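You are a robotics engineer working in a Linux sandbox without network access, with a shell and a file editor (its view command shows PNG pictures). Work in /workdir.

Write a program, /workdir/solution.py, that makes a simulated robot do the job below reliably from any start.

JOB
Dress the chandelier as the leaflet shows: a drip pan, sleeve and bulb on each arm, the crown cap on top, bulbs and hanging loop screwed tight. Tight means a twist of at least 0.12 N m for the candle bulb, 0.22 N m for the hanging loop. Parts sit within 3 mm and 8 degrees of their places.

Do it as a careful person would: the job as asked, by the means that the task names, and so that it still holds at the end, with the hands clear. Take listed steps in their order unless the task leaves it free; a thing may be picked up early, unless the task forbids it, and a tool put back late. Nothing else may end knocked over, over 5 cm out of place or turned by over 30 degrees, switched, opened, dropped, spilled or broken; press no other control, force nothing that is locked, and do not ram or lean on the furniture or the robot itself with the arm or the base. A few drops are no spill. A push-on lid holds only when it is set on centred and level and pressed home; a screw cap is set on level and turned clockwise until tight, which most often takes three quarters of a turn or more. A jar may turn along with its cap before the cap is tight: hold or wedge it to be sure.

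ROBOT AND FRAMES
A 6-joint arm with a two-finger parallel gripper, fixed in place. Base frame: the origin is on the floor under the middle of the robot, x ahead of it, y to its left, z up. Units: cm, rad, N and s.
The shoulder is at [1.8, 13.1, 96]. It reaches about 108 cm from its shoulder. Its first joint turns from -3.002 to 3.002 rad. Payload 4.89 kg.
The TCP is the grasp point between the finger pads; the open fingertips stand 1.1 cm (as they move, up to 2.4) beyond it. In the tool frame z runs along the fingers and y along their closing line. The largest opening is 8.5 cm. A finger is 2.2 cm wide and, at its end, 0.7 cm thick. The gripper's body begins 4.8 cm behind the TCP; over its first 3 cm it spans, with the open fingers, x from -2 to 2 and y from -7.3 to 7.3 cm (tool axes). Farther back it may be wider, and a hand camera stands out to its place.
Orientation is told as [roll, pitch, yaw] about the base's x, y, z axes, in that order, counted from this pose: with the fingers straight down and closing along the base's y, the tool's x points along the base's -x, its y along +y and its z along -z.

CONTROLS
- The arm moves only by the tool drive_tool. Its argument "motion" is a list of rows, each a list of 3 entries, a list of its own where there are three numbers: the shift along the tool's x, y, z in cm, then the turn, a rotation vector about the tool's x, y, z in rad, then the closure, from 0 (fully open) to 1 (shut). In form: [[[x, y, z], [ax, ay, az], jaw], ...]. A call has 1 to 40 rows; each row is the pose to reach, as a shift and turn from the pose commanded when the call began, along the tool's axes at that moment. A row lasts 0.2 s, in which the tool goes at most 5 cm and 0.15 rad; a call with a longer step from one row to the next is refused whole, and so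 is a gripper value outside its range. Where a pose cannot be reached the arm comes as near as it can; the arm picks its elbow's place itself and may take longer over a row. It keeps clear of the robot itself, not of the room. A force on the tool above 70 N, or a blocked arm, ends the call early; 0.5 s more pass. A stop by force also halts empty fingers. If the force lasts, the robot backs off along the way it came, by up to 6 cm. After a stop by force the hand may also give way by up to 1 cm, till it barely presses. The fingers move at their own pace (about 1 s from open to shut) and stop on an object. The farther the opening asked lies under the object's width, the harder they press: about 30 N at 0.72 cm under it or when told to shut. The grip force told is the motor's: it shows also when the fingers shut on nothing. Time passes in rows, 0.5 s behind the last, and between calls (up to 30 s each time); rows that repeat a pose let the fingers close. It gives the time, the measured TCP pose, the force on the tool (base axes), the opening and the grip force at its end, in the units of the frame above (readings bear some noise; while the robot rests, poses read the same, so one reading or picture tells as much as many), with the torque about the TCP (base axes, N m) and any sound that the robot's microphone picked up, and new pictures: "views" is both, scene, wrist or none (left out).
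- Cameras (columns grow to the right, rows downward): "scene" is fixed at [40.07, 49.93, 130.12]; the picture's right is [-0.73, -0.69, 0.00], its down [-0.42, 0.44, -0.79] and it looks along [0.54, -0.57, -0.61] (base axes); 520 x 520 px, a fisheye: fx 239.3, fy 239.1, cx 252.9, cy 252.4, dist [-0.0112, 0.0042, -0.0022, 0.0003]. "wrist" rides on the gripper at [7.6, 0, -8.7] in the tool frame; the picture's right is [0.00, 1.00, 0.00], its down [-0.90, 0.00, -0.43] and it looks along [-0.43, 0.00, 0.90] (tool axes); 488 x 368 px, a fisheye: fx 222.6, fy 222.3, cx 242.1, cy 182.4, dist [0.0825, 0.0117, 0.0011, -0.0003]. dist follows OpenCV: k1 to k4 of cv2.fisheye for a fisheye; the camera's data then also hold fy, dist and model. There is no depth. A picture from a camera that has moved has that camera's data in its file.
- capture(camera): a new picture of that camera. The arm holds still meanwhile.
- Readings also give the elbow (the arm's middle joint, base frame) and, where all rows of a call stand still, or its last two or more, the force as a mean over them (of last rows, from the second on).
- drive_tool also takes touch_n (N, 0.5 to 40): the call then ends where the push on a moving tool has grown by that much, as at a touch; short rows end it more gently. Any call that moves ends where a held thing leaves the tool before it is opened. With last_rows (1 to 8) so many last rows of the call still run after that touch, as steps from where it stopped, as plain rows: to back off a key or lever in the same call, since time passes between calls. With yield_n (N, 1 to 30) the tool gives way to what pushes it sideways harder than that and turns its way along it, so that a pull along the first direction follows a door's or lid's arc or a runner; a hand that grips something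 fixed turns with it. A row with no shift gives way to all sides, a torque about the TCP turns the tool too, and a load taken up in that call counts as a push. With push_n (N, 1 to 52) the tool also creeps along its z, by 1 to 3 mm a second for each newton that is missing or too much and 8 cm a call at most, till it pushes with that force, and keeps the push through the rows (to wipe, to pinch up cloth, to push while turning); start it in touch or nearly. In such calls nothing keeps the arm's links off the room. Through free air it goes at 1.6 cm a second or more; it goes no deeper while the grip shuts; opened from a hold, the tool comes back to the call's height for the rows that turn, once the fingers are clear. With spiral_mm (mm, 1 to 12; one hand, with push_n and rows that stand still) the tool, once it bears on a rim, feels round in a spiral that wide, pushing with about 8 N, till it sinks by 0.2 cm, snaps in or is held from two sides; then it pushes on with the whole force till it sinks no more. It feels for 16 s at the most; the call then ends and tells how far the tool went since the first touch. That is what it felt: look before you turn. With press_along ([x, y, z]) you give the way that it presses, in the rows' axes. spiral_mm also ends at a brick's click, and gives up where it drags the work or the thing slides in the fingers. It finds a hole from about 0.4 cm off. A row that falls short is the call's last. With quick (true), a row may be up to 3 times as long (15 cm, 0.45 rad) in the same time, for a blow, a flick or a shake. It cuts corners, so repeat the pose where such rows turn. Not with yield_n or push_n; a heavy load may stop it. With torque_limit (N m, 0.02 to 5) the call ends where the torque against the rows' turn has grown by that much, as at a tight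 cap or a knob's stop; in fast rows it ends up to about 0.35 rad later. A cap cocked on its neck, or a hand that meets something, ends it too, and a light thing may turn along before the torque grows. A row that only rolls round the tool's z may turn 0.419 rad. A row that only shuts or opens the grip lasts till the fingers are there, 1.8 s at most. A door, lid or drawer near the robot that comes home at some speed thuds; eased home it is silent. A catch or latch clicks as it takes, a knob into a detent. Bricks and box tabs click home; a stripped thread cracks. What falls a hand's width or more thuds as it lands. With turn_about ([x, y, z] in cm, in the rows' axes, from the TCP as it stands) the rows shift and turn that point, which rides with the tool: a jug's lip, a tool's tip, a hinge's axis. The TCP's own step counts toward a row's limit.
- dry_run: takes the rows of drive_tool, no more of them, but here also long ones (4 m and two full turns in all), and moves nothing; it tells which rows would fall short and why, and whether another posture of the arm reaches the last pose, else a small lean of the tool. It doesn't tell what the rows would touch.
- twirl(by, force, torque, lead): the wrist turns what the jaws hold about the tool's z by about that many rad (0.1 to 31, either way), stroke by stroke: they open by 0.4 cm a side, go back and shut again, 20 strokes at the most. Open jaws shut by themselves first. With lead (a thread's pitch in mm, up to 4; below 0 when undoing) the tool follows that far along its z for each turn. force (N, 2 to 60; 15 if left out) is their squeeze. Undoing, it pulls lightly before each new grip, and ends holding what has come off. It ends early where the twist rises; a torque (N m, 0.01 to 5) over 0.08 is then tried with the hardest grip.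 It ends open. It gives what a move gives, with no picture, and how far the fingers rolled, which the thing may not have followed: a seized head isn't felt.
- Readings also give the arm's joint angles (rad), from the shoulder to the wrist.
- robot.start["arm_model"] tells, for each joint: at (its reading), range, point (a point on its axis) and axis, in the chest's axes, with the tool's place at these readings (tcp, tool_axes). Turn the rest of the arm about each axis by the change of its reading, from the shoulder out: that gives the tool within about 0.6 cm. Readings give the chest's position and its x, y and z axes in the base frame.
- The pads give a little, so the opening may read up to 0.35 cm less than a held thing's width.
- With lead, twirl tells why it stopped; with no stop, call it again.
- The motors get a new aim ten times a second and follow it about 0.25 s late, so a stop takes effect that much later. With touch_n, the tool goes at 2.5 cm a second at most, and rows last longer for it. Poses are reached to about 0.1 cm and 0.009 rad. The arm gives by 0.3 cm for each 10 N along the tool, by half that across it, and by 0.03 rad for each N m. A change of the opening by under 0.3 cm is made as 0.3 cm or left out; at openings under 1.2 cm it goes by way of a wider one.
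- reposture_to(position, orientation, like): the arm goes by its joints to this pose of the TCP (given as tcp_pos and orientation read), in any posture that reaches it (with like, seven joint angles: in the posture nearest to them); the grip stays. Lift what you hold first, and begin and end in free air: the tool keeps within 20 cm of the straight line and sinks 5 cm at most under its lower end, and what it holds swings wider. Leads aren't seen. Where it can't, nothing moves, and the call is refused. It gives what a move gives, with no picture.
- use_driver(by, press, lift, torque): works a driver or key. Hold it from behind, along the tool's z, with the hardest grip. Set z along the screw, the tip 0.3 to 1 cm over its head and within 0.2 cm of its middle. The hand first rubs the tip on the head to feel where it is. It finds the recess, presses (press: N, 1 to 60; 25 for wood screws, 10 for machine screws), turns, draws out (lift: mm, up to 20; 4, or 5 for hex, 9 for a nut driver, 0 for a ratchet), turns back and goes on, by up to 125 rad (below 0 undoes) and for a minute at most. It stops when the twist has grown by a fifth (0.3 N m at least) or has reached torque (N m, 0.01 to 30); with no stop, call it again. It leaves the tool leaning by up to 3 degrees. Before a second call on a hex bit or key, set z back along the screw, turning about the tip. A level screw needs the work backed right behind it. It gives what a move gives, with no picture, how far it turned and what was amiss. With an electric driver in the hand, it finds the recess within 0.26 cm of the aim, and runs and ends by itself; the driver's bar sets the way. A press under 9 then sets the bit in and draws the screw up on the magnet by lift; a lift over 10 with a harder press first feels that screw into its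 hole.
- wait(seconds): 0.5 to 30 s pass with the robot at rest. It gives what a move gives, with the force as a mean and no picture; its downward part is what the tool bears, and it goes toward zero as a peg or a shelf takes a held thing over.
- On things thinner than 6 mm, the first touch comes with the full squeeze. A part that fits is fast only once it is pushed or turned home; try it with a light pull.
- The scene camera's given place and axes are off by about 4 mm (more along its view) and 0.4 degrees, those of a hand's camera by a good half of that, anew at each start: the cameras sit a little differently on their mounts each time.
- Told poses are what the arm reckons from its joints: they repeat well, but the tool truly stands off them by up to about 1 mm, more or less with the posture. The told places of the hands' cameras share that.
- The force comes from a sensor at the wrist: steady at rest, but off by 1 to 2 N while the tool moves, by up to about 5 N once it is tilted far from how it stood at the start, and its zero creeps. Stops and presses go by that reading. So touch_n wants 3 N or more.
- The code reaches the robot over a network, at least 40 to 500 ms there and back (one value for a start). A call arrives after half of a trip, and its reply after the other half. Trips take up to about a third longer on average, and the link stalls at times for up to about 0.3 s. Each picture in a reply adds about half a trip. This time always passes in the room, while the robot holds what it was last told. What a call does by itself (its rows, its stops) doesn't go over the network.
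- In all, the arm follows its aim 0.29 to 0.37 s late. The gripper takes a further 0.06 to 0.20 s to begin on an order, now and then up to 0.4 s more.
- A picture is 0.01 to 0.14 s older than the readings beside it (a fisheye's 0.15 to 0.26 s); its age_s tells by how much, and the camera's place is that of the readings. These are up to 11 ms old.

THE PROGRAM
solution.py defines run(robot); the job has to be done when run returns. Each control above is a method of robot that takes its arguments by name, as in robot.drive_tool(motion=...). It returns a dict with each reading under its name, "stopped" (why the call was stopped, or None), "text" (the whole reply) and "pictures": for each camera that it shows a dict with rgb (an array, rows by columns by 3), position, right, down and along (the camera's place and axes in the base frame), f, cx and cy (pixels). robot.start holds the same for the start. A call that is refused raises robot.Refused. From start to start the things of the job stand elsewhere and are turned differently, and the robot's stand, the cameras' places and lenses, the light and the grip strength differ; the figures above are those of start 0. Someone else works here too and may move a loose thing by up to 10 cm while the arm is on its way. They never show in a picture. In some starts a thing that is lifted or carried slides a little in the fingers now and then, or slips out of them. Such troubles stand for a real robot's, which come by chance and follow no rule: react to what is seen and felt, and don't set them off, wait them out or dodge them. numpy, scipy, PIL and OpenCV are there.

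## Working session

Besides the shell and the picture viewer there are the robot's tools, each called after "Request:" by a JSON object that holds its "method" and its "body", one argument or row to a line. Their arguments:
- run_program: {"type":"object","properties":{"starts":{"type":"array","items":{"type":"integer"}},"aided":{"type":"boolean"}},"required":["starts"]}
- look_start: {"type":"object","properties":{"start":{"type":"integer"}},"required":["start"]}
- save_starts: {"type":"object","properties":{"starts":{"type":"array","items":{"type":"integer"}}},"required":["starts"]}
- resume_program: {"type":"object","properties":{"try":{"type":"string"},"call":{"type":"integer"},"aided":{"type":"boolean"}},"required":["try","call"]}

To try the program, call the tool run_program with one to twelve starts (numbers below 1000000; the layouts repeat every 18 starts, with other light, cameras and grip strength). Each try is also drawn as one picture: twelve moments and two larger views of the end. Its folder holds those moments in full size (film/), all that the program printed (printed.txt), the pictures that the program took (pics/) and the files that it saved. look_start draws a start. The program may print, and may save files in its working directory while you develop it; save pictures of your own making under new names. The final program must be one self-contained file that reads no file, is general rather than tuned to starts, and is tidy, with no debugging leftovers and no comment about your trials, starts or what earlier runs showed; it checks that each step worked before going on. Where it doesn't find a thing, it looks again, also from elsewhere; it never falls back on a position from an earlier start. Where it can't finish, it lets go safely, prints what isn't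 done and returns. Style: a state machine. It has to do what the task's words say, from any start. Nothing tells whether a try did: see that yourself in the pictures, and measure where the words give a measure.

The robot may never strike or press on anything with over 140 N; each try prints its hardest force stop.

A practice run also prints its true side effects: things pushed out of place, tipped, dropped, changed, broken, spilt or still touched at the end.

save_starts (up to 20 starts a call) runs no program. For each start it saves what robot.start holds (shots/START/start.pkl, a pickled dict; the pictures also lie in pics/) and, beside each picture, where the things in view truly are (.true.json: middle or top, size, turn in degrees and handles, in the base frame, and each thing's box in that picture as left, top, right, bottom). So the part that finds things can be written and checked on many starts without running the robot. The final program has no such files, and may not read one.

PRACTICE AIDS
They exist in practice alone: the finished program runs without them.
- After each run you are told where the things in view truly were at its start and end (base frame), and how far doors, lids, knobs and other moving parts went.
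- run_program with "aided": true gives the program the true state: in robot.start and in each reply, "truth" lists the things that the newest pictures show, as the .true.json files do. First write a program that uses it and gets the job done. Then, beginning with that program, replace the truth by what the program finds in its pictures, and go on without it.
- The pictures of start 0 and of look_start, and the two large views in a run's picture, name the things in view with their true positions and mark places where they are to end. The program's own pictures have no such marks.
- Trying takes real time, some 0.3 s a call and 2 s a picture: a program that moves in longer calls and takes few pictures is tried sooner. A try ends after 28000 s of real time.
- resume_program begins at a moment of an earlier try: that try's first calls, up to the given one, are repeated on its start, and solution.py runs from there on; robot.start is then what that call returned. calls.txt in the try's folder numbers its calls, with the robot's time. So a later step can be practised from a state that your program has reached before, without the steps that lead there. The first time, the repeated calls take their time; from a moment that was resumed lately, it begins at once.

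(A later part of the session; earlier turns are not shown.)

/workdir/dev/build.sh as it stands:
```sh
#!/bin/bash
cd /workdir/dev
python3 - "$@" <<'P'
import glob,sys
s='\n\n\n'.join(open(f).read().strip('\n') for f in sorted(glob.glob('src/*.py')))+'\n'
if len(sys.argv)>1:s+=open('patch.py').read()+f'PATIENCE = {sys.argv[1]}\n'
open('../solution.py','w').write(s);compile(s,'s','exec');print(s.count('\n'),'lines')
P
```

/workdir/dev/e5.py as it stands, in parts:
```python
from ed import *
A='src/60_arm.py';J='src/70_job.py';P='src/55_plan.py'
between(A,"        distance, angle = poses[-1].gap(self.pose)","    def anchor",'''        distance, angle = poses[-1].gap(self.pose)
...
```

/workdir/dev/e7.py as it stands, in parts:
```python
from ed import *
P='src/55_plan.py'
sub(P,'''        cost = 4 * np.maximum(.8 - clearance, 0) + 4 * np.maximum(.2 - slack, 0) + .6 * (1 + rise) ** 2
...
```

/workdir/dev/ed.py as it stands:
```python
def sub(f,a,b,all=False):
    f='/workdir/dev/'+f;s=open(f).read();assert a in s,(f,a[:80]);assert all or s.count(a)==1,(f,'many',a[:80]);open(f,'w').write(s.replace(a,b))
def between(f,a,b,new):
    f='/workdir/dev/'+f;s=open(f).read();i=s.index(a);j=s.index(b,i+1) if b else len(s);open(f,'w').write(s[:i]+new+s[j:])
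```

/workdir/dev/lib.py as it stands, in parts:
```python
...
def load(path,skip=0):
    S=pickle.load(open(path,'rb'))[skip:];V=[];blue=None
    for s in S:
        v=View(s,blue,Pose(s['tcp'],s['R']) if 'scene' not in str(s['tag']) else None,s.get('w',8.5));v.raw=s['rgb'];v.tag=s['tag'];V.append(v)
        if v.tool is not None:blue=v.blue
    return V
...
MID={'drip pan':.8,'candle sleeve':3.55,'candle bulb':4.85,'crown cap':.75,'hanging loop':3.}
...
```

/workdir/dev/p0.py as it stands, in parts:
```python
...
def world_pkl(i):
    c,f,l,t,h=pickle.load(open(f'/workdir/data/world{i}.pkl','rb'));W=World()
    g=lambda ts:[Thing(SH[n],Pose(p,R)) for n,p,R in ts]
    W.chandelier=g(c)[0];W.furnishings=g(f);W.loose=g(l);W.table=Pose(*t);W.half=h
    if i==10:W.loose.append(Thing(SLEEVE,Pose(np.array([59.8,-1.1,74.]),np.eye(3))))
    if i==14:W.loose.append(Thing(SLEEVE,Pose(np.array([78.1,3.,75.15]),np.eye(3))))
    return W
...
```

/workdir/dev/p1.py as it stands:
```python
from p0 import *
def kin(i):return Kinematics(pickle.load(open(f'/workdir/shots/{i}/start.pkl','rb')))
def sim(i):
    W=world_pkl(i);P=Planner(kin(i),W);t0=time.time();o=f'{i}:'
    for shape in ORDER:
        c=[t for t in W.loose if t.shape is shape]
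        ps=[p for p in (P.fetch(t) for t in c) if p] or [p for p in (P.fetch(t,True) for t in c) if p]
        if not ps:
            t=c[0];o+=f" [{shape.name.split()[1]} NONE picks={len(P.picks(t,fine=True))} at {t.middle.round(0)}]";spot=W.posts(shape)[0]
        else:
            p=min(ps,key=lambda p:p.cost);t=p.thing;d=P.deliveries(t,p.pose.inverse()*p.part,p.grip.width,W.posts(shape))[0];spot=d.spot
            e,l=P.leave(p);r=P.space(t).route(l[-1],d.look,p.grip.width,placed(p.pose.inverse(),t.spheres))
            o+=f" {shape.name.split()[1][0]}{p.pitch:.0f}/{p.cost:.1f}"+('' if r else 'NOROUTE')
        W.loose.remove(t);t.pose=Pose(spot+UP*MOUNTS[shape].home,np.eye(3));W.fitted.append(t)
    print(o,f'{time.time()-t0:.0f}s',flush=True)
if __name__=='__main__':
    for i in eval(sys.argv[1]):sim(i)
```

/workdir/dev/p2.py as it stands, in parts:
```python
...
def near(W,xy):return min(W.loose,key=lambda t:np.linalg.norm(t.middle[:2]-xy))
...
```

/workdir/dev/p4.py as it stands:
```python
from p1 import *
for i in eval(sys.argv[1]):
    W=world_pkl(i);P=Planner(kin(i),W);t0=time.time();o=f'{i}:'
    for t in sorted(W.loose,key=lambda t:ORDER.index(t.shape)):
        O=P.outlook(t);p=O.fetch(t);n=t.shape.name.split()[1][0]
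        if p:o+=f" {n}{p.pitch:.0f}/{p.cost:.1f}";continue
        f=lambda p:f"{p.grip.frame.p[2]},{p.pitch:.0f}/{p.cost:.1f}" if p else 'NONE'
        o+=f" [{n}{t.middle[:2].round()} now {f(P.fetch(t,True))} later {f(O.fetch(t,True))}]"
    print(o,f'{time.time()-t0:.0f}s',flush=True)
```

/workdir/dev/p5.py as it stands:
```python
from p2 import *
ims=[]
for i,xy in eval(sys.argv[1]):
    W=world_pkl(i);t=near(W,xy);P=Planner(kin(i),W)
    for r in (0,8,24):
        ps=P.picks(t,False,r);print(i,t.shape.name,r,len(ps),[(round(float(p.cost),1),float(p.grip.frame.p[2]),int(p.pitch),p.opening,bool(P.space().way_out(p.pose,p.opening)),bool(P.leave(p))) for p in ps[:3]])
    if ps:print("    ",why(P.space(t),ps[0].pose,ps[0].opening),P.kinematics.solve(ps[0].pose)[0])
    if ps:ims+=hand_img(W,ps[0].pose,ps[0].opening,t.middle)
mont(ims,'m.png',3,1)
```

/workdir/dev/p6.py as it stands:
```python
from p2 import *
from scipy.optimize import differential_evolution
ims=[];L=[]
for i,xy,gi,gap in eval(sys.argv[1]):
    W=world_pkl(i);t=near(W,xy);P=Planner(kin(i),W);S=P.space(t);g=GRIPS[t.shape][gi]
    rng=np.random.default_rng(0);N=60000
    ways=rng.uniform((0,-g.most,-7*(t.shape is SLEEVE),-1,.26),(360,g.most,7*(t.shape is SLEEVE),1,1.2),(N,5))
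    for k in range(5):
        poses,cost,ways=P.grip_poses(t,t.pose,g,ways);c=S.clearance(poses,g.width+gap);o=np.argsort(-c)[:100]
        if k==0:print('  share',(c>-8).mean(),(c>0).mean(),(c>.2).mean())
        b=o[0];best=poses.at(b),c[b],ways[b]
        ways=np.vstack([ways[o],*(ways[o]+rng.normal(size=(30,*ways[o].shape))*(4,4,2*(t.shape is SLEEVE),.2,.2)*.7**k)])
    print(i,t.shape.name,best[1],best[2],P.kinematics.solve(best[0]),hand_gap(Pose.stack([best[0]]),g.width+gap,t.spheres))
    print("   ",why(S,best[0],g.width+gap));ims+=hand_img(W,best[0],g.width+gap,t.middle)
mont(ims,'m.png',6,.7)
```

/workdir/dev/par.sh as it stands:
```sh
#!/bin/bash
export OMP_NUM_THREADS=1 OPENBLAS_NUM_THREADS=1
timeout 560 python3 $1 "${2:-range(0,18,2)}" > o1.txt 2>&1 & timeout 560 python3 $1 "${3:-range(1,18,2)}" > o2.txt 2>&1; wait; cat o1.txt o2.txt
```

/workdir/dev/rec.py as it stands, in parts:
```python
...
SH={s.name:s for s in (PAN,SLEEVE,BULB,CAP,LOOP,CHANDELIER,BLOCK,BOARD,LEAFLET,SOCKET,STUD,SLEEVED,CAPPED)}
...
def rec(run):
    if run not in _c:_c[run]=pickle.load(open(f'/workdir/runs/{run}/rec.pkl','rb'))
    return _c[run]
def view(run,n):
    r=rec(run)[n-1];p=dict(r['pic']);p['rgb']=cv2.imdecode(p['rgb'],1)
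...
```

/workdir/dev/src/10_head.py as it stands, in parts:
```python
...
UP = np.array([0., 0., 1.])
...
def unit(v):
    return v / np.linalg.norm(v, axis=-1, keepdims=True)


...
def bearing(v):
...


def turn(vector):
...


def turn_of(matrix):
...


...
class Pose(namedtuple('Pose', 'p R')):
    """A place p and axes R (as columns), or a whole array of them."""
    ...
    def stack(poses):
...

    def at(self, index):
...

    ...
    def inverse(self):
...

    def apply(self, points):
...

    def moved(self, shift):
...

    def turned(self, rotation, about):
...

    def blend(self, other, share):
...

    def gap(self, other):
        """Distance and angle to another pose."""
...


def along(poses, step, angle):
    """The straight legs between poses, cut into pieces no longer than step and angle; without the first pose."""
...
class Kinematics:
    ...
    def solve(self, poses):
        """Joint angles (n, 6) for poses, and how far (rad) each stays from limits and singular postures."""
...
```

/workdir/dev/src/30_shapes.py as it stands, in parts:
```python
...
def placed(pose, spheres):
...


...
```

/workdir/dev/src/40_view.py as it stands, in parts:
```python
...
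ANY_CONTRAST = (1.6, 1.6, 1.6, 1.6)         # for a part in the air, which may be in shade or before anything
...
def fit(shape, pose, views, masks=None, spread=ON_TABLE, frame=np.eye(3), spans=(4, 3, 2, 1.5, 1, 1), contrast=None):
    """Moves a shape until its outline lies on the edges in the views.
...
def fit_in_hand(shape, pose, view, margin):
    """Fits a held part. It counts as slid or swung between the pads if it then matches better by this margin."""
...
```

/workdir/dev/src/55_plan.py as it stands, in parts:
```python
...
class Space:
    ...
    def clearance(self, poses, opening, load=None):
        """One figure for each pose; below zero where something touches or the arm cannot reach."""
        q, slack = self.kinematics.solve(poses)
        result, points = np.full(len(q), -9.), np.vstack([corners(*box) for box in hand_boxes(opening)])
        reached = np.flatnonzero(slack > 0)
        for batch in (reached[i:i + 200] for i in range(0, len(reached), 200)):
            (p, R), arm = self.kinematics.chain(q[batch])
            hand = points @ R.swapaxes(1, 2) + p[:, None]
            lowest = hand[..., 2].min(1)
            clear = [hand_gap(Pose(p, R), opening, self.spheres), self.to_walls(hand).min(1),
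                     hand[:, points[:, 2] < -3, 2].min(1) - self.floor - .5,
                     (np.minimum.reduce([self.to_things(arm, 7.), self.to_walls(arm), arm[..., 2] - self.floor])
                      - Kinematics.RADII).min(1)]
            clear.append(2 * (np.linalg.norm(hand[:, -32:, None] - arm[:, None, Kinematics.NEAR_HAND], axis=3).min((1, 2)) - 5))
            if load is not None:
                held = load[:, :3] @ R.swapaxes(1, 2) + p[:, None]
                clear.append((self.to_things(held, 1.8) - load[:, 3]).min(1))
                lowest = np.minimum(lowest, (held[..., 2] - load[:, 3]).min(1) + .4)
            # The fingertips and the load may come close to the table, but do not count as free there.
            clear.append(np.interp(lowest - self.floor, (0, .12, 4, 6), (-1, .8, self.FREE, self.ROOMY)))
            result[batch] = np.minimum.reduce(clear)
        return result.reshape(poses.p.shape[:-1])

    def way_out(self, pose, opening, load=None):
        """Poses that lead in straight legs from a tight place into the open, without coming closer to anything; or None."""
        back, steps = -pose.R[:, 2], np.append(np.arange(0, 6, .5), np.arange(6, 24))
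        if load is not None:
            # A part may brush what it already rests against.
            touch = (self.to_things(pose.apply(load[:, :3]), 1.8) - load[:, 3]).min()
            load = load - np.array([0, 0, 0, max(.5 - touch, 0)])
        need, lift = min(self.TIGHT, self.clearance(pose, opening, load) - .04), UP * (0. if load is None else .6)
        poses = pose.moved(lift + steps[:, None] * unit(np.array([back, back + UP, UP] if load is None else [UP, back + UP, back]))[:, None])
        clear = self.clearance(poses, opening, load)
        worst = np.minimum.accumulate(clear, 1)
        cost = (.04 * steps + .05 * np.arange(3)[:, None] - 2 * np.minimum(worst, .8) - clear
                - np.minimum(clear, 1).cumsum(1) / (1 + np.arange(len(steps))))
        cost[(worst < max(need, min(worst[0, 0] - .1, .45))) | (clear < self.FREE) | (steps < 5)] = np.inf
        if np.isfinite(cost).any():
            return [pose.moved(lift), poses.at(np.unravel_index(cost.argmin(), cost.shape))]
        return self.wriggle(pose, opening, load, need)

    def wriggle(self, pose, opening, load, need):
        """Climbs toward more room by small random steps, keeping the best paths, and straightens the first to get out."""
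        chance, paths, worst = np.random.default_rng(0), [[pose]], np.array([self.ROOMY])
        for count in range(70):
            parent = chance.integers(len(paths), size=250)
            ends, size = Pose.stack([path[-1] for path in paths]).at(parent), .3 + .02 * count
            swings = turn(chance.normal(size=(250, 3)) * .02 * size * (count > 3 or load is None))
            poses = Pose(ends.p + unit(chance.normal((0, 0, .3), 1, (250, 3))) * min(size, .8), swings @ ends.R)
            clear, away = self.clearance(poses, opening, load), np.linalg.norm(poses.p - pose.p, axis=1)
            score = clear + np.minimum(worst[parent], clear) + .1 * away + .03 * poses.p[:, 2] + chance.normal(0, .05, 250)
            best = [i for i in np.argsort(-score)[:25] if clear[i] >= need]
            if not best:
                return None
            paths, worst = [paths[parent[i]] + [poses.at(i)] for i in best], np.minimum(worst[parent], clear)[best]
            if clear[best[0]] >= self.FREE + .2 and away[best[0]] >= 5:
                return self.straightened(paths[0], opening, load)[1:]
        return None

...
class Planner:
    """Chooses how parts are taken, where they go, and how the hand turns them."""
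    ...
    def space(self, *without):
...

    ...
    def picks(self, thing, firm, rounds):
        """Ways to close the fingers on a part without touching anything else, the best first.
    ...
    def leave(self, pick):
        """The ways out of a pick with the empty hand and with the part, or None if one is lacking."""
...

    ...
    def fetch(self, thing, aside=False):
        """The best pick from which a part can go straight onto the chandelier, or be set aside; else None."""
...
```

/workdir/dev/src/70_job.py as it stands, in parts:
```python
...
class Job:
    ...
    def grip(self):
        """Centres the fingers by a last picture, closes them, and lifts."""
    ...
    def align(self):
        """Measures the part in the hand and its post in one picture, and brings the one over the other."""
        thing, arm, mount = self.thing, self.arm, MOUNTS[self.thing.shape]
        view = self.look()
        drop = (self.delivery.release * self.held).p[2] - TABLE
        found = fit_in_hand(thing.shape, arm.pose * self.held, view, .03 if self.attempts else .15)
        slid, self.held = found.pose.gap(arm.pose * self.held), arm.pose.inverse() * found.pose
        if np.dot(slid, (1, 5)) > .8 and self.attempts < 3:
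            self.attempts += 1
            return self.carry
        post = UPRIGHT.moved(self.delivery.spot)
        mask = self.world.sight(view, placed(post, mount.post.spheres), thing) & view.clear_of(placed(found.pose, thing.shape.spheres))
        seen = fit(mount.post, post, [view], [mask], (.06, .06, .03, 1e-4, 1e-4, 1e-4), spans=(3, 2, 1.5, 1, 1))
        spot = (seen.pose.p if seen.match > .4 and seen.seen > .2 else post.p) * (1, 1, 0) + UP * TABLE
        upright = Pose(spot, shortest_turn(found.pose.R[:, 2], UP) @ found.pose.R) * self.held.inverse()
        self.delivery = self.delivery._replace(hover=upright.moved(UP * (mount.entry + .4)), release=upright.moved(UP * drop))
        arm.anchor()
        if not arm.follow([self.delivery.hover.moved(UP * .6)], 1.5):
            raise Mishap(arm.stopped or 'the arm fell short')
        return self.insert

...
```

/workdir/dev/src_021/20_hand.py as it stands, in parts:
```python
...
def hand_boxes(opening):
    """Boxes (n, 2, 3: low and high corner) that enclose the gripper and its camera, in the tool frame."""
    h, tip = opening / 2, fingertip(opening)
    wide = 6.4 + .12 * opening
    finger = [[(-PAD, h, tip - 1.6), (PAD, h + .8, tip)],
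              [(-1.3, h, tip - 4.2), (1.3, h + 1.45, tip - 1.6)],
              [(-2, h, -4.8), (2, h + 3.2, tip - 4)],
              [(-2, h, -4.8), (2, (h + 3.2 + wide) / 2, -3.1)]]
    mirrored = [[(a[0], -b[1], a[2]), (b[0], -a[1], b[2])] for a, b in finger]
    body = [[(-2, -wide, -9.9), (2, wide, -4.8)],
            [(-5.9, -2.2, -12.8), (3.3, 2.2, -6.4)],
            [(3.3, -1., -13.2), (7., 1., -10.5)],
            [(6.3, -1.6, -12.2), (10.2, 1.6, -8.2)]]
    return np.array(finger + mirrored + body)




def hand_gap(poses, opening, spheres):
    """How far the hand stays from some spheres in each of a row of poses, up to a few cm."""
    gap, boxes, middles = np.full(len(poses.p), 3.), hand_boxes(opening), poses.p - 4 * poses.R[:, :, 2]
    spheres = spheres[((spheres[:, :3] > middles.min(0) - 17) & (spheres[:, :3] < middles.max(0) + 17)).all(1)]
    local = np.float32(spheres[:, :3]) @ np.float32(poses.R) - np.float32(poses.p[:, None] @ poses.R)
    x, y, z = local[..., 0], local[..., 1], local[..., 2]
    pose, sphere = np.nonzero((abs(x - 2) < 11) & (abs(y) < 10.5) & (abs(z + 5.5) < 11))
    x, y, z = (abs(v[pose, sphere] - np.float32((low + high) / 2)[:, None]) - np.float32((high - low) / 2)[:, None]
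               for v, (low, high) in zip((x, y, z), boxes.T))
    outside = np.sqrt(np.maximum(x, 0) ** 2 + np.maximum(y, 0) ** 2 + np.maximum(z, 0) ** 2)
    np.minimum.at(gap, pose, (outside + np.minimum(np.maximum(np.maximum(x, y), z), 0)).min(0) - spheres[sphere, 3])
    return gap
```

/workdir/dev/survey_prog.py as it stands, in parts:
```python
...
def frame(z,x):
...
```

```bash
cd /workdir/dev; cat > e8.py <<'E'
from ed import *
H='src/20_hand.py'
sub(H,"[(-2, h, -4.8), (2, (h + 3.2 + wide) / 2, -3.1)]]","[(-1.45, h, -4.8), (1.45, (h + 3.2 + wide) / 2, -3.1)]]")
sub(H,"body = [[(-2, -wide, -9.9), (2, wide, -4.8)],","body = [[(-2, -h - 2.8, -9.9), (2, h + 2.8, -4.8)],\n            [(-1.45, -wide, -9.9), (1.45, wide, -4.8)],")
sub(H,"\n\n\n\n\ndef hand_gap","\n\n\ndef hand_gap")
sub('src/55_plan.py','hand[:, -32:, None]','hand[:, -40:, None]')
E
python3 e8.py; python3 p5.py "[(14,(92,-19))]"; python3 p6.py "[(14,(92,-19),0,.7)]"; python3 -c "
from p2 import *
W=world_pkl(14);print(W.chandelier.pose.p,np.degrees(bearing(W.chandelier.pose.R[:,0])),near(W,(92,-19)).pose.p)
import json
for t in json.load(open('/workdir/shots/14/pics/000_scene.true.json'))if 1 else []:print(t) if 'sleeve' in str(t) else 0
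" 2>&1 | cut -c1-200 | head; ls ../shots/14/pics
```

```text
14 candle sleeve 0 0 []
14 candle sleeve 8 297 [(6.4, 6.0, -2, 3.2, False, False), (6.5, 6.0, -2, 3.2, False, False), (6.5, 6.0, -2, 3.2, False, False)]
14 candle sleeve 24 397 [(8.1, 6.0, -1, 3.2, False, False), (8.1, 6.0, -1, 3.2, False, False), (8.1, 6.0, -1, 3.2, False, False)]
     hand 0.23 w3[5] 0.22 at [ 4.9  0.  20.4] [[-0.358  1.339  0.189  1.429  1.626  0.774]]
  share 0.5772100539834267 0.0 0.0
14 candle sleeve 0.24364285469055175 [317.422  -1.745  -6.569   1.084   1.159] (array([[-0.357,  1.355,  0.163,  1.413,  1.629,  0.776]]), array([0.013])) [0.201]
    hand 0.24 w3[5] 0.25 at [ 5.   0.  20.1]
[ 86.384 -19.847  74.   ] 45.05299946852484 [ 92.213 -18.874  74.814]
000_scene.json
000_scene.png
000_scene.true.json
000_wrist.json
000_wrist.png
000_wrist.true.json
```

```bash
cd /workdir/dev; cat > e9.py <<'E'
from ed import *
P='src/55_plan.py'
between(P,"            swings = turn(chance","            clear, away =",'''            lever = ends.R[:, :, 2] * chance.choice([0, 0, 12, 24], (250, 1))
            swings = turn(chance.normal(size=(250, 3)) * .02 * size * (count > 3 or load is None))
            shifts = unit(chance.normal((0, 0, .3), 1, (250, 3))) * min(size, .8) * chance.choice([.3, 1], (250, 1))
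            poses = Pose(ends.p - lever + shifts, swings) * Pose(lever, ends.R)
''')
sub(P,"for count in range(70):","for count in range(90):")
sub(P,"size = Pose.stack([path[-1] for path in paths]).at(parent), .3 + .02 * count","size = Pose.stack([path[-1] for path in paths]).at(parent), min(.3 + .02 * count, 1.)")
E
python3 e9.py; cat > p7.py <<'E'
from p2 import *
for i,xy in eval(sys.argv[1]):
    W=world_pkl(i);t=near(W,xy);P=Planner(kin(i),W);t0=time.time();p=P.fetch(t,True);print(i,t.shape.name,f'{time.time()-t0:.1f}s',p and (round(p.cost,1),p.grip.frame.p[2],round(p.pitch),p.opening))
    if not p:
        p=P.picks(t,False,24)[0];print('   empty',bool(P.space().way_out(p.pose,p.opening)));continue
    for S,w,o,l in zip((P.space(),P.space(t)),P.leave(p),(p.opening,p.grip.width),(None,placed(p.pose.inverse(),t.spheres))):
        path=Pose.stack(along([p.pose]+w,.3,.02));c=S.clearance(path,o,l)
        print('  ',len(w),'legs',w[-1].p-p.pose.p,round(w[-1].gap(p.pose)[1],2),'clear',c[::max(1,len(c)//14)].round(2),'min',c.min().round(2),'q3',P.kinematics.solve(path)[0][:,2].min().round(3))
E
python3 p7.py "[(6,(69,-63)),(14,(92,-19)),(17,(47,-62)),(15,(48,-56)),(0,(52,-18)),(14,(78,-16))]"
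```

```text
6 hanging loop 8.6s (np.float64(8.9), np.float64(0.7), 99, 4.4)
   1 legs [2.258 0.188 4.593] 0.09 clear [0.11 0.15 0.23 0.32 0.41 0.49 0.59 0.68 0.78 0.87 0.97 1.08 1.18 1.29 1.4  1.51 1.59 1.66] min 0.11 q3 0.155
   1 legs [2.242 2.912 5.045] 0.08 clear [0.08 0.12 0.18 0.24 0.31 0.39 0.47 0.57 0.67 0.79 0.9  1.03 1.16 1.3  1.36 1.4  1.46 1.53 1.6  1.67 1.74] min 0.08 q3 0.158
14 candle sleeve 7.7s (np.float64(10.0), np.float64(6.0), -3, 3.2)
   5 legs [5.629 0.805 2.728] 0.26 clear [ 0.09  0.18  0.18  0.24  0.12 -0.01  0.07  0.05  0.11  0.17  0.4   0.71  1.05  1.18  1.41  1.66] min -0.01 q3 0.189
   3 legs [5.451 2.135 3.238] 0.22 clear [-0.33 -0.47 -0.37 -0.29 -0.06  0.21  0.31  0.45  0.59  0.65  0.71  0.76  0.83  0.93  1.04  1.11  1.13  1.14  1.16  1.17  1.21  1.25  1.29  1.33  1.36  1.4   1.48] min -0.47 q3 0.159
17 candle bulb 3.4s (np.float64(4.9), np.float64(0.3), 90, 2.0)
   2 legs [0.241 0.147 6.994] 0.0 clear [0.2  0.2  0.2  0.21 0.29 0.44 0.65 0.88 1.13 1.35 1.4  1.49 1.57 1.62 1.62 1.62 1.62 1.62 1.62 1.62 1.63 1.68 1.77 1.89 2.  ] min 0.2 q3 1.128
   2 legs [0.  0.  6.6] 0.0 clear [0.07 0.09 0.14 0.23 0.35 0.49 0.65 0.84 1.04 1.26 1.35 1.4  1.49 1.58 1.67 1.76 1.82 1.83 1.85 1.89 1.96 2.  ] min 0.07 q3 1.132
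15 hanging loop 3.9s (np.float64(4.7), np.float64(3.9), -14, 5.25)
   2 legs [-1.78   1.305  8.725] 0.0 clear [0.55 0.59 0.59 0.59 0.59 0.59 0.62 0.87 1.2  1.29 1.3  1.44 1.49 1.52 1.68 1.98] min 0.55 q3 1.763
   5 legs [-1.253  2.986  5.058] 0.05 clear [-0.42 -0.41 -0.38 -0.4  -0.33 -0.22 -0.02 -0.01  0.2   0.43  0.76  1.1   1.32  1.29  1.17] min -0.42 q3 1.766
0 candle bulb 1.3s (np.float64(4.1), np.float64(0.3), 99, 2.0)
   2 legs [0.551 1.178 7.894] 0.0 clear [0.42 0.43 0.68 0.94 0.94 0.94 0.94 0.94 0.94 0.98 1.1  1.42 1.86 2.  ] min 0.42 q3 2.083
   2 legs [0.  0.  7.6] 0.0 clear [0.14 0.16 0.22 0.31 0.43 0.58 0.75 0.93 0.94 0.94 0.94 0.94 0.94 0.94 0.94 0.94 0.95 0.98 0.99 1.05 1.16 1.32 1.5  1.71 1.94 2.  ] min 0.14 q3 2.096
14 candle bulb 8.2s (np.float64(5.7), np.float64(0.3), 61, 2.4000000000000004)
   2 legs [-5.26   0.695  5.987] 0.0 clear [0.32 0.34 0.34 0.47 0.71 1.01 1.22 1.29 1.36 1.45 1.58 1.72 1.85 1.98] min 0.32 q3 1.801
   2 legs [-2.461  0.325  7.145] 0.0 clear [0.64 0.88 0.95 1.02 1.07 1.11 1.15 1.19 1.24 1.28 1.32 1.36 1.41 1.49 1.57 1.65 1.74 1.82 1.83 1.76 1.72 1.71 1.72 1.75 1.8  1.88] min 0.64 q3 1.802
```

```bash
cd /workdir/dev; python3 - <<'E'
from ed import *
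sub('src/55_plan.py','max(.5 - touch, 0)','max(.3 - touch, 0)')
E
python3 p7.py "[(14,(92,-19)),(15,(48,-56))]"; cat > h2.py <<'E'
from rec import *
import os
runs=[os.path.basename(os.path.dirname(r)) for r in sorted(glob.glob('/workdir/runs/024_*/rec.pkl'))]
for k in eval(sys.argv[1]):
  if k>=len(runs):continue
  run=runs[k];o=[]
  for n,r in enumerate(rec(run),1):
    if r['state']!='align':continue
    v=view(run,n);s=SH[r['fits'][0][0]];pose=Pose(*r['fits'][0][1]);T=v.tool
    a=fit(s,pose,[v],None,(.06,.03,.06,.005,.015,.005),T.R,(3,2,1.5,1,1),ANY_CONTRAST)
    b=fit(s,pose,[v],None,(.12,.1,.15,.02,.025,.02),T.R,(8,6,4,3,2,1.5,1,1),ANY_CONTRAST)
    m=UP*MID[s.name];t=min((t for t in r['truth'] if t['name']==s.name),key=lambda t:np.linalg.norm(t['centre']-pose.apply(m)))
    e=lambda p:np.linalg.norm(t['centre']-p.apply(m))
    if a.match<.7 or b.match>a.match+.08 or e(b.pose)>e(pose)+.1:o.append(f"{s.name.split()[1][0]}{n} {a.match:.2f}>{b.match:.2f} mv{((b.pose.apply(m)-pose.apply(m))@T.R).round(2)} r{(turn_of(b.pose.R@pose.R.T)@T.R).round(2)} e{min(e(pose),9):.2f}>{min(e(b.pose),9):.2f}".replace('0.','.').replace('  ',' '))
  print(run[4:],'seat',np.round(r['seat'][0],2),'\n  '+'\n  '.join(o))
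E
./par.sh h2.py
```

```text
14 candle sleeve 7.8s (np.float64(10.0), np.float64(6.0), -3, 3.2)
   5 legs [5.629 0.805 2.728] 0.26 clear [ 0.09  0.18  0.18  0.24  0.12 -0.01  0.07  0.05  0.11  0.17  0.4   0.71  1.05  1.18  1.41  1.66] min -0.01 q3 0.189
   5 legs [6.169 3.007 3.231] 0.27 clear [-0.1   0.12  0.26  0.37  0.51  0.66  0.78  0.88  1.05  1.17  1.2   1.24  1.27  1.33  1.39  1.5 ] min -0.1 q3 0.154
15 hanging loop 4.1s (np.float64(4.7), np.float64(3.9), -14, 5.25)
   2 legs [-1.78   1.305  8.725] 0.0 clear [0.55 0.59 0.59 0.59 0.59 0.59 0.62 0.87 1.2  1.29 1.3  1.44 1.49 1.52 1.68 1.98] min 0.55 q3 1.763
   6 legs [-1.721  4.24   5.111] 0.14 clear [-0.37 -0.23 -0.27 -0.26 -0.23 -0.14  0.01 -0.06  0.09  0.24  0.47  0.77  1.08  1.39  1.52  1.63] min -0.37 q3 1.759
start0 seat [0.11 0.02 0.3 ] 
  s75 .79>.88 mv[-.08 .06 .07] r[ .  -.03 . ] e.06>.16
  s79 .66>.75 mv[-.12 .08 . ] r[-.  -.01 . ] e.08>.06
  s83 .56>.91 mv[-.18 .03 .12] r[ .01 -.04 -. ] e.08>.14
  b87 .54>.62 mv[ .11 -.02 .15] r[-.  .01 .01] e.17>.03
  b118 .62>.73 mv[-.07 -.06 .16] r[ .  -.01 -. ] e.04>.18
  b125 .61>.69 mv[ .02 -.04 .21] r[ .  .02 -. ] e.14>.12
start16 seat [ 0.09  0.05 -0.12] 
  p23 .80>.91 mv[-.03 .13 .02] r[ .01 -.01 . ] e.18>.17
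  p31 .76>.89 mv[-.02 .13 .04] r[ .01 -.02 -. ] e.11>.11
  p35 .71>.87 mv[-.04 .09 .04] r[.02 .  . ] e.15>.12
  s39 .46>.91 mv[-.06 .12 .11] r[ .  -.04 -. ] e.06>.12
  s43 .58>.91 mv[-.01 .15 -.01] r[ .  -.01 -. ] e.09>.14
  s51 .38>.76 mv[-.05 .16 .05] r[ . -. -.] e.08>.21
  b55 .26>.65 mv[-.05 .17 .07] r[-. -. .] e.11>.21
  b62 .45>.75 mv[-.05 .13 .03] r[-.01 -.  .01] e.06>.15
  b76 .28>.73 mv[-.07 .17 .15] r[ . -. -.] e.06>.19
  c83 .84>.94 mv[-.02 .13 -.05] r[ . -. -.] e.07>.20
  l87 .62>.62 mv[-.01 .02 -.03] r[.  .  .01] e.12>.14
start3 seat [-0.13  0.08  0.21] 
  p26 .69>.92 mv[.15 .11 .03] r[ .03 -.01 . ] e.31>.15
  p34 .82>.90 mv[-.  .09 -.02] r[ .02 -.02 -. ] e.09>.10
  s42 .43>.88 mv[-.1  .14 .09] r[-.  -.01 . ] e.09>.14
  s46 .56>.90 mv[-.11 -.1  .04] r[ .  -.04 -. ] e.12>.10
  b54 .71>.75 mv[-.15 -.05 -.07] r[-.  -.01 -. ] e.07>.20
  b61 .58>.68 mv[.02 .08 .09] r[ . -. -.] e.12>.14
  b75 .32>.67 mv[-.01 .14 .11] r[-.  .01 .01] e.11>.19
  c82 .78>.89 mv[ .04 -.08 -.15] r[ .  -.01 -. ] e.09>.15
  l86 .21>.83 mv[-.15 .01 -.07] r[-. . .] e.16>.27
start5 seat [ 0.27 -0.13 -0.18] 
  s41 .56>.75 mv[-.09 -.01 .24] r[ .  -.01 . ] e.13>.14
  s49 .80>.79 mv[-.12 -.02 .1 ] r[-.01 -.01 .01] e.13>.26
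  s53 .65>.68 mv[ .08 -.04 -.02] r[ .01 .  -.01] e.15>.09
  b57 .62>.75 mv[.06 .09 .07] r[ .  -.  -.01] e.09>.07
  b64 .45>.51 mv[-.1 -.03 .1 ] r[ . -. -.] e.17>.16
  b78 .59>.65 mv[-.01 -.02 .17] r[-.01 .  .01] e.09>.15
  l102 .35>.72 mv[-.11 -.01 -.07] r[ .  -.01 -.01] e.15>.10
start10 seat [-0.02  0.08  0.59] 
  s37 .66>.78 mv[-.13 -.  .1 ] r[ .01 -.01 -.01] e.06>.17
  s41 .26>.83 mv[ .09 .18 -.02] r[-.01 .02 . ] e9.00>9.00
  s46 .43>.84 mv[.21 .1 .24] r[ .01 -.01 -. ] e9.00>9.00
  s50 .63>.78 mv[ .07 -.04 .13] r[ .  -.  -.01] e9.00>9.00
  b54 .26>.46 mv[.12 .15 .18] r[ .  .04 -.01] e9.00>9.00
  b55 .61>.77 mv[.07 .08 .08] r[-.  .02 -.02] e9.00>9.00
  b59 .38>.68 mv[.2 .02 .18] r[ .  .02 -. ] e9.00>9.00
  b66 .35>.74 mv[-.11 .13 .05] r[ . . -.] e9.00>9.00
  b88 .64>.69 mv[-.04 .04 .18] r[-.01 .  .01] e9.00>9.00
  b95 .63>.66 mv[-.02 .03 .07] r[-. -. .] e9.00>9.00
  l106 .34>.36 mv[.01 .02 . ] r[-. . .] e9.00>9.00
start17 seat [ 0.08 -0.02 -0.04] 
  b72 .64>.71 mv[-.02 -.05 .13] r[ . -. -.] e.10>.16
  b79 .46>.67 mv[-.  .09 .09] r[-.01 .  .01] e.18>.14
  b93 .67>.82 mv[-.15 -.06 .14] r[ .  .01 -. ] e.17>.12
start4 seat [ 0.16 -0.04 -0.17] 
  p38 .77>.86 mv[-.02 .09 -.01] r[ .02 -.01 . ] e.09>.12
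  s50 .86>.91 mv[-.03 .1  .16] r[-. -. .] e.08>.20
  c86 .86>.93 mv[ .14 .08 -.1 ] r[ .  -.01 . ] e.05>.18
start8 seat [ 0.26  0.04 -0.46] 
  s80 .75>.87 mv[-.12 -.03 .14] r[ .01 -.02 -. ] e.03>.17
  s84 .67>.83 mv[-.09 -.06 .16] r[ .01 -.04 -. ] e.09>.18
  b88 .60>.70 mv[-.  .1  .13] r[ . . -.] e.03>.17
  b95 .65>.75 mv[.03 .09 .12] r[ .  .01 -.01] e.09>.17
  b102 .54>.69 mv[.05 .12 .11] r[ . . -.] e.05>.18
  b109 .58>.63 mv[-.04 -.06 .08] r[-.01 -.  .01] e.09>.09
```

```bash
cd /workdir/dev; cat > e10.py <<'E'
from ed import *
V='src/40_view.py'
between(V,'def fit_in_hand','class Plan','''def fit_in_hand(shape, pose, view, margin):
    """Fits a held part. It counts as slid or swung between the pads if it then matches better by this margin."""
    tool = view.tool

    def loosely(start, spans):
        return fit(shape, start, [view], None, (.25, .1, .25, .02, .06, .02), tool.R, spans, ANY_CONTRAST)

    def merit(found):
        return (found.match - .35) * found.seen - np.dot(found.pose.gap(pose), (.03, .1))
    snug = fit(shape, pose, [view], None, (.12, .1, .15, .02, .025, .02), tool.R, (8, 6, 4, 3, 2, 1.5, 1, 1), ANY_CONTRAST)
    starts = [pose.turned(turn(tool.R[:, 1] * swing), tool.p).moved(tool.R @ (x, 0, z))
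              for x, z, swing in itertools.product((-.9, -.45, 0, .45, .9), (-.7, 0, .7, 1.4), (-.3, -.15, 0, .15, .3))]
    rough = sorted((loosely(start, (8, 5, 3, 2)) for start in starts), key=merit)[-8:]
    slid = max((loosely(found.pose, (2, 1.5, 1, 1)) for found in rough), key=merit)
    return slid if merit(slid) > merit(snug) + margin else snug._replace(pose=pose.blend(snug.pose, .6))


''')
E
python3 e10.py; cat > h1.py <<'E'
from rec import *
import os
rng=np.random.default_rng(0);runs=[os.path.basename(os.path.dirname(r)) for r in sorted(glob.glob('/workdir/runs/024_*/rec.pkl'))]
res={}
for k in eval(sys.argv[1]):
  if k>=len(runs):continue
  run=runs[k];o=[]
  for n,r in enumerate(rec(run),1):
    if r['state']!='align':continue
    v=view(run,n);s=SH[r['fits'][0][0]];pose=Pose(*r['fits'][0][1]);T=v.tool;t0=time.time()
    f=fit_in_hand(s,pose,v,.08);e=[];a=np.linalg.norm(f.pose.p-pose.p)
    if a>.3:o.append(f"{s.name.split()[1][0]}{n} {f.match:.2f} {a:.2f}")
    for _ in range(2):
        p=f.pose.turned(turn(T.R[:,1]*rng.normal()*.08),T.p).moved(T.R@(rng.normal()*.35,0,rng.normal()*.4))
        g=fit_in_hand(s,p,v,.08);res.setdefault(s.name,[]).append((np.linalg.norm(p.p-f.pose.p),np.linalg.norm((g.pose.p-f.pose.p)[:2]),abs(g.pose.p-f.pose.p)[2],g.pose.gap(f.pose)[1]))
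  print(run[4:],'  '.join(o),f'{(time.time()-t0)/3:.1f}s')
for s,e in res.items():print(s,len(e),'median',np.median(e,0).round(2),'p90',np.percentile(e,90,axis=0).round(2),'max',np.max(e,0).round(2))
E
./par.sh h1.py
```

```text
start0  0.5s
start16 s51 0.90 0.40 0.4s
start3  0.4s
start5  0.4s
drip pan 32 median [0.49 0.1  0.09 0.03] p90 [0.73 0.29 0.3  0.09] max [0.83 0.51 0.63 0.12]
candle sleeve 32 median [0.65 0.09 0.09 0.02] p90 [1.11 0.22 0.22 0.05] max [2.03 0.33 0.44 0.14]
candle bulb 32 median [0.62 0.28 0.09 0.04] p90 [1.14 0.75 0.2  0.12] max [2.13 1.21 0.25 0.19]
crown cap 6 median [0.52 0.08 0.12 0.02] p90 [0.74 0.16 0.33 0.03] max [0.76 0.19 0.42 0.03]
hanging loop 6 median [0.52 0.26 0.2  0.06] p90 [1.06 0.58 0.57 0.18] max [1.26 0.68 0.67 0.21]
start10 b54 0.76 0.77 0.4s
start17  0.4s
start4  0.4s
start8  0.4s
drip pan 32 median [0.45 0.11 0.1  0.03] p90 [0.74 0.39 0.28 0.1 ] max [1.2  0.54 0.46 0.11]
candle sleeve 34 median [0.66 0.11 0.18 0.02] p90 [1.11 0.24 0.4  0.07] max [2.15 0.48 0.66 0.15]
candle bulb 36 median [0.57 0.26 0.07 0.04] p90 [1.03 0.54 0.22 0.1 ] max [1.46 1.16 0.28 0.17]
crown cap 8 median [0.49 0.17 0.12 0.04] p90 [0.63 0.26 0.3  0.09] max [0.72 0.27 0.36 0.09]
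hanging loop 8 median [0.47 0.49 0.19 0.03] p90 [0.67 0.69 0.31 0.14] max [0.81 0.8  0.44 0.16]
```

```bash
cd /workdir/dev; python3 - <<'E'
from ed import *
J='src/70_job.py'
sub(J,'.03 if self.attempts else .15','.05 if self.attempts else .12')
sub(J,'(.06, .06, .03, 1e-4, 1e-4, 1e-4)','(.08, .08, .03, 1e-4, 1e-4, 1e-4)')
E
./build.sh 8; ./par.sh p4.py "[6,12,14,0]" "[15,7,17,8,2]"
```

```text
1569 lines
6: p0/0.6 p0/0.6 p10/1.2 p0/0.6 s10/0.2 s10/0.2 s10/0.2 s10/0.2 b78/2.5 b50/1.2 [b[ 52. -83.] now 7.2,118/4.9 later 7.2,118/5.0] b50/1.0 c25/3.1 [l[ 69. -63.] now 0.7,99/8.9 later NONE] 23s
12: p-10/1.2 p40/2.3 p10/1.2 [p[ 93. -58.] now NONE later NONE] s10/0.2 s10/0.2 s10/0.2 s10/0.2 b60/0.7 [b[ 70. -44.] now 5.15,74/2.3 later 5.15,74/4.3] [b[ 50. -63.] now 5.15,110/1.0 later 5.15,120/1.2] [b[ 40. -34.] now 0.3,90/1.2 later 0.3,90/1.2] c-4/2.6 l80/1.7 15s
14: p-20/1.6 p-10/1.2 p0/0.6 p-20/1.6 s40/0.3 [s[ 92. -19.] now 6.0,-3/10.0 later NONE] s40/0.3 s40/0.3 [b[ 76. -26.] now 7.2,40/4.7 later 0.3,71/4.9] b-78/4.4 [b[ 78. -16.] now 0.3,61/5.7 later 0.3,60/5.7] b50/1.6 c-10/1.7 [l[ 86. -55.] now 0.7,120/0.9 later 0.7,120/0.9] 45s
0: p10/1.2 p0/0.6 p0/0.6 p0/0.6 s10/0.2 s10/0.2 s10/0.2 s10/0.2 [b[ 52. -18.] now 0.3,99/4.1 later 0.3,94/4.1] [b[77. -9.] now 0.3,90/1.2 later 3.2,120/1.6] [b[88.  2.] now 5.15,100/0.9 later 0.3,100/2.0] b40/0.4 c0/0.8 l80/1.7 9s
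15: p-20/1.9 p0/0.6 p-10/1.6 p10/1.2 s10/0.2 s10/0.2 s10/0.2 s10/0.2 [b[ 67. -50.] now 0.3,113/4.1 later 0.3,75/3.5] b34/3.1 b72/2.9 [b[ 44. -78.] now 3.2,90/1.2 later 3.2,90/1.2] c-20/2.5 [l[ 48. -56.] now 3.9,-14/4.7 later 3.9,-21/5.9] 24s
7: p0/0.6 p0/0.6 p-30/2.0 p10/1.2 s10/0.2 s10/0.2 s40/0.3 s10/0.2 b50/0.4 b50/0.4 b-70/3.5 [b[ 82. -50.] now 5.15,-86/2.3 later NONE] [c[ 72. -60.] now 0.7,0/2.0 later NONE] l-80/3.5 15s
17: p0/0.6 p0/0.6 p0/1.1 p0/0.6 s10/0.2 s10/0.2 s-60/1.7 s10/0.2 b50/0.4 b50/0.4 b70/1.0 [b[ 47. -62.] now 0.3,90/4.9 later 0.3,98/5.2] c0/0.8 l80/1.7 19s
8: p0/0.6 p-10/1.8 p0/0.6 p-48/4.3 s10/0.2 s10/0.2 s20/0.5 s10/0.2 b70/1.0 b50/0.4 b60/0.7 [b[ 58. -38.] now 0.3,100/2.1 later 3.2,129/2.6] c0/0.8 [l[ 67. -32.] now 3.9,-24/5.2 later 3.9,-20/5.1] 30s
2: p0/1.3 [p[ 72. -14.] now 1.3,-48/4.5 later 1.3,33/4.5] p0/0.6 p0/0.6 s10/0.2 s10/0.2 s40/0.9 s10/0.2 b50/0.4 [b[ 67. -29.] now 5.15,120/1.2 later 0.3,80/2.5] [b[ 57. -32.] now 0.3,100/1.3 later 3.2,120/2.7] b50/0.4 c0/0.8 l80/1.8 13s
```

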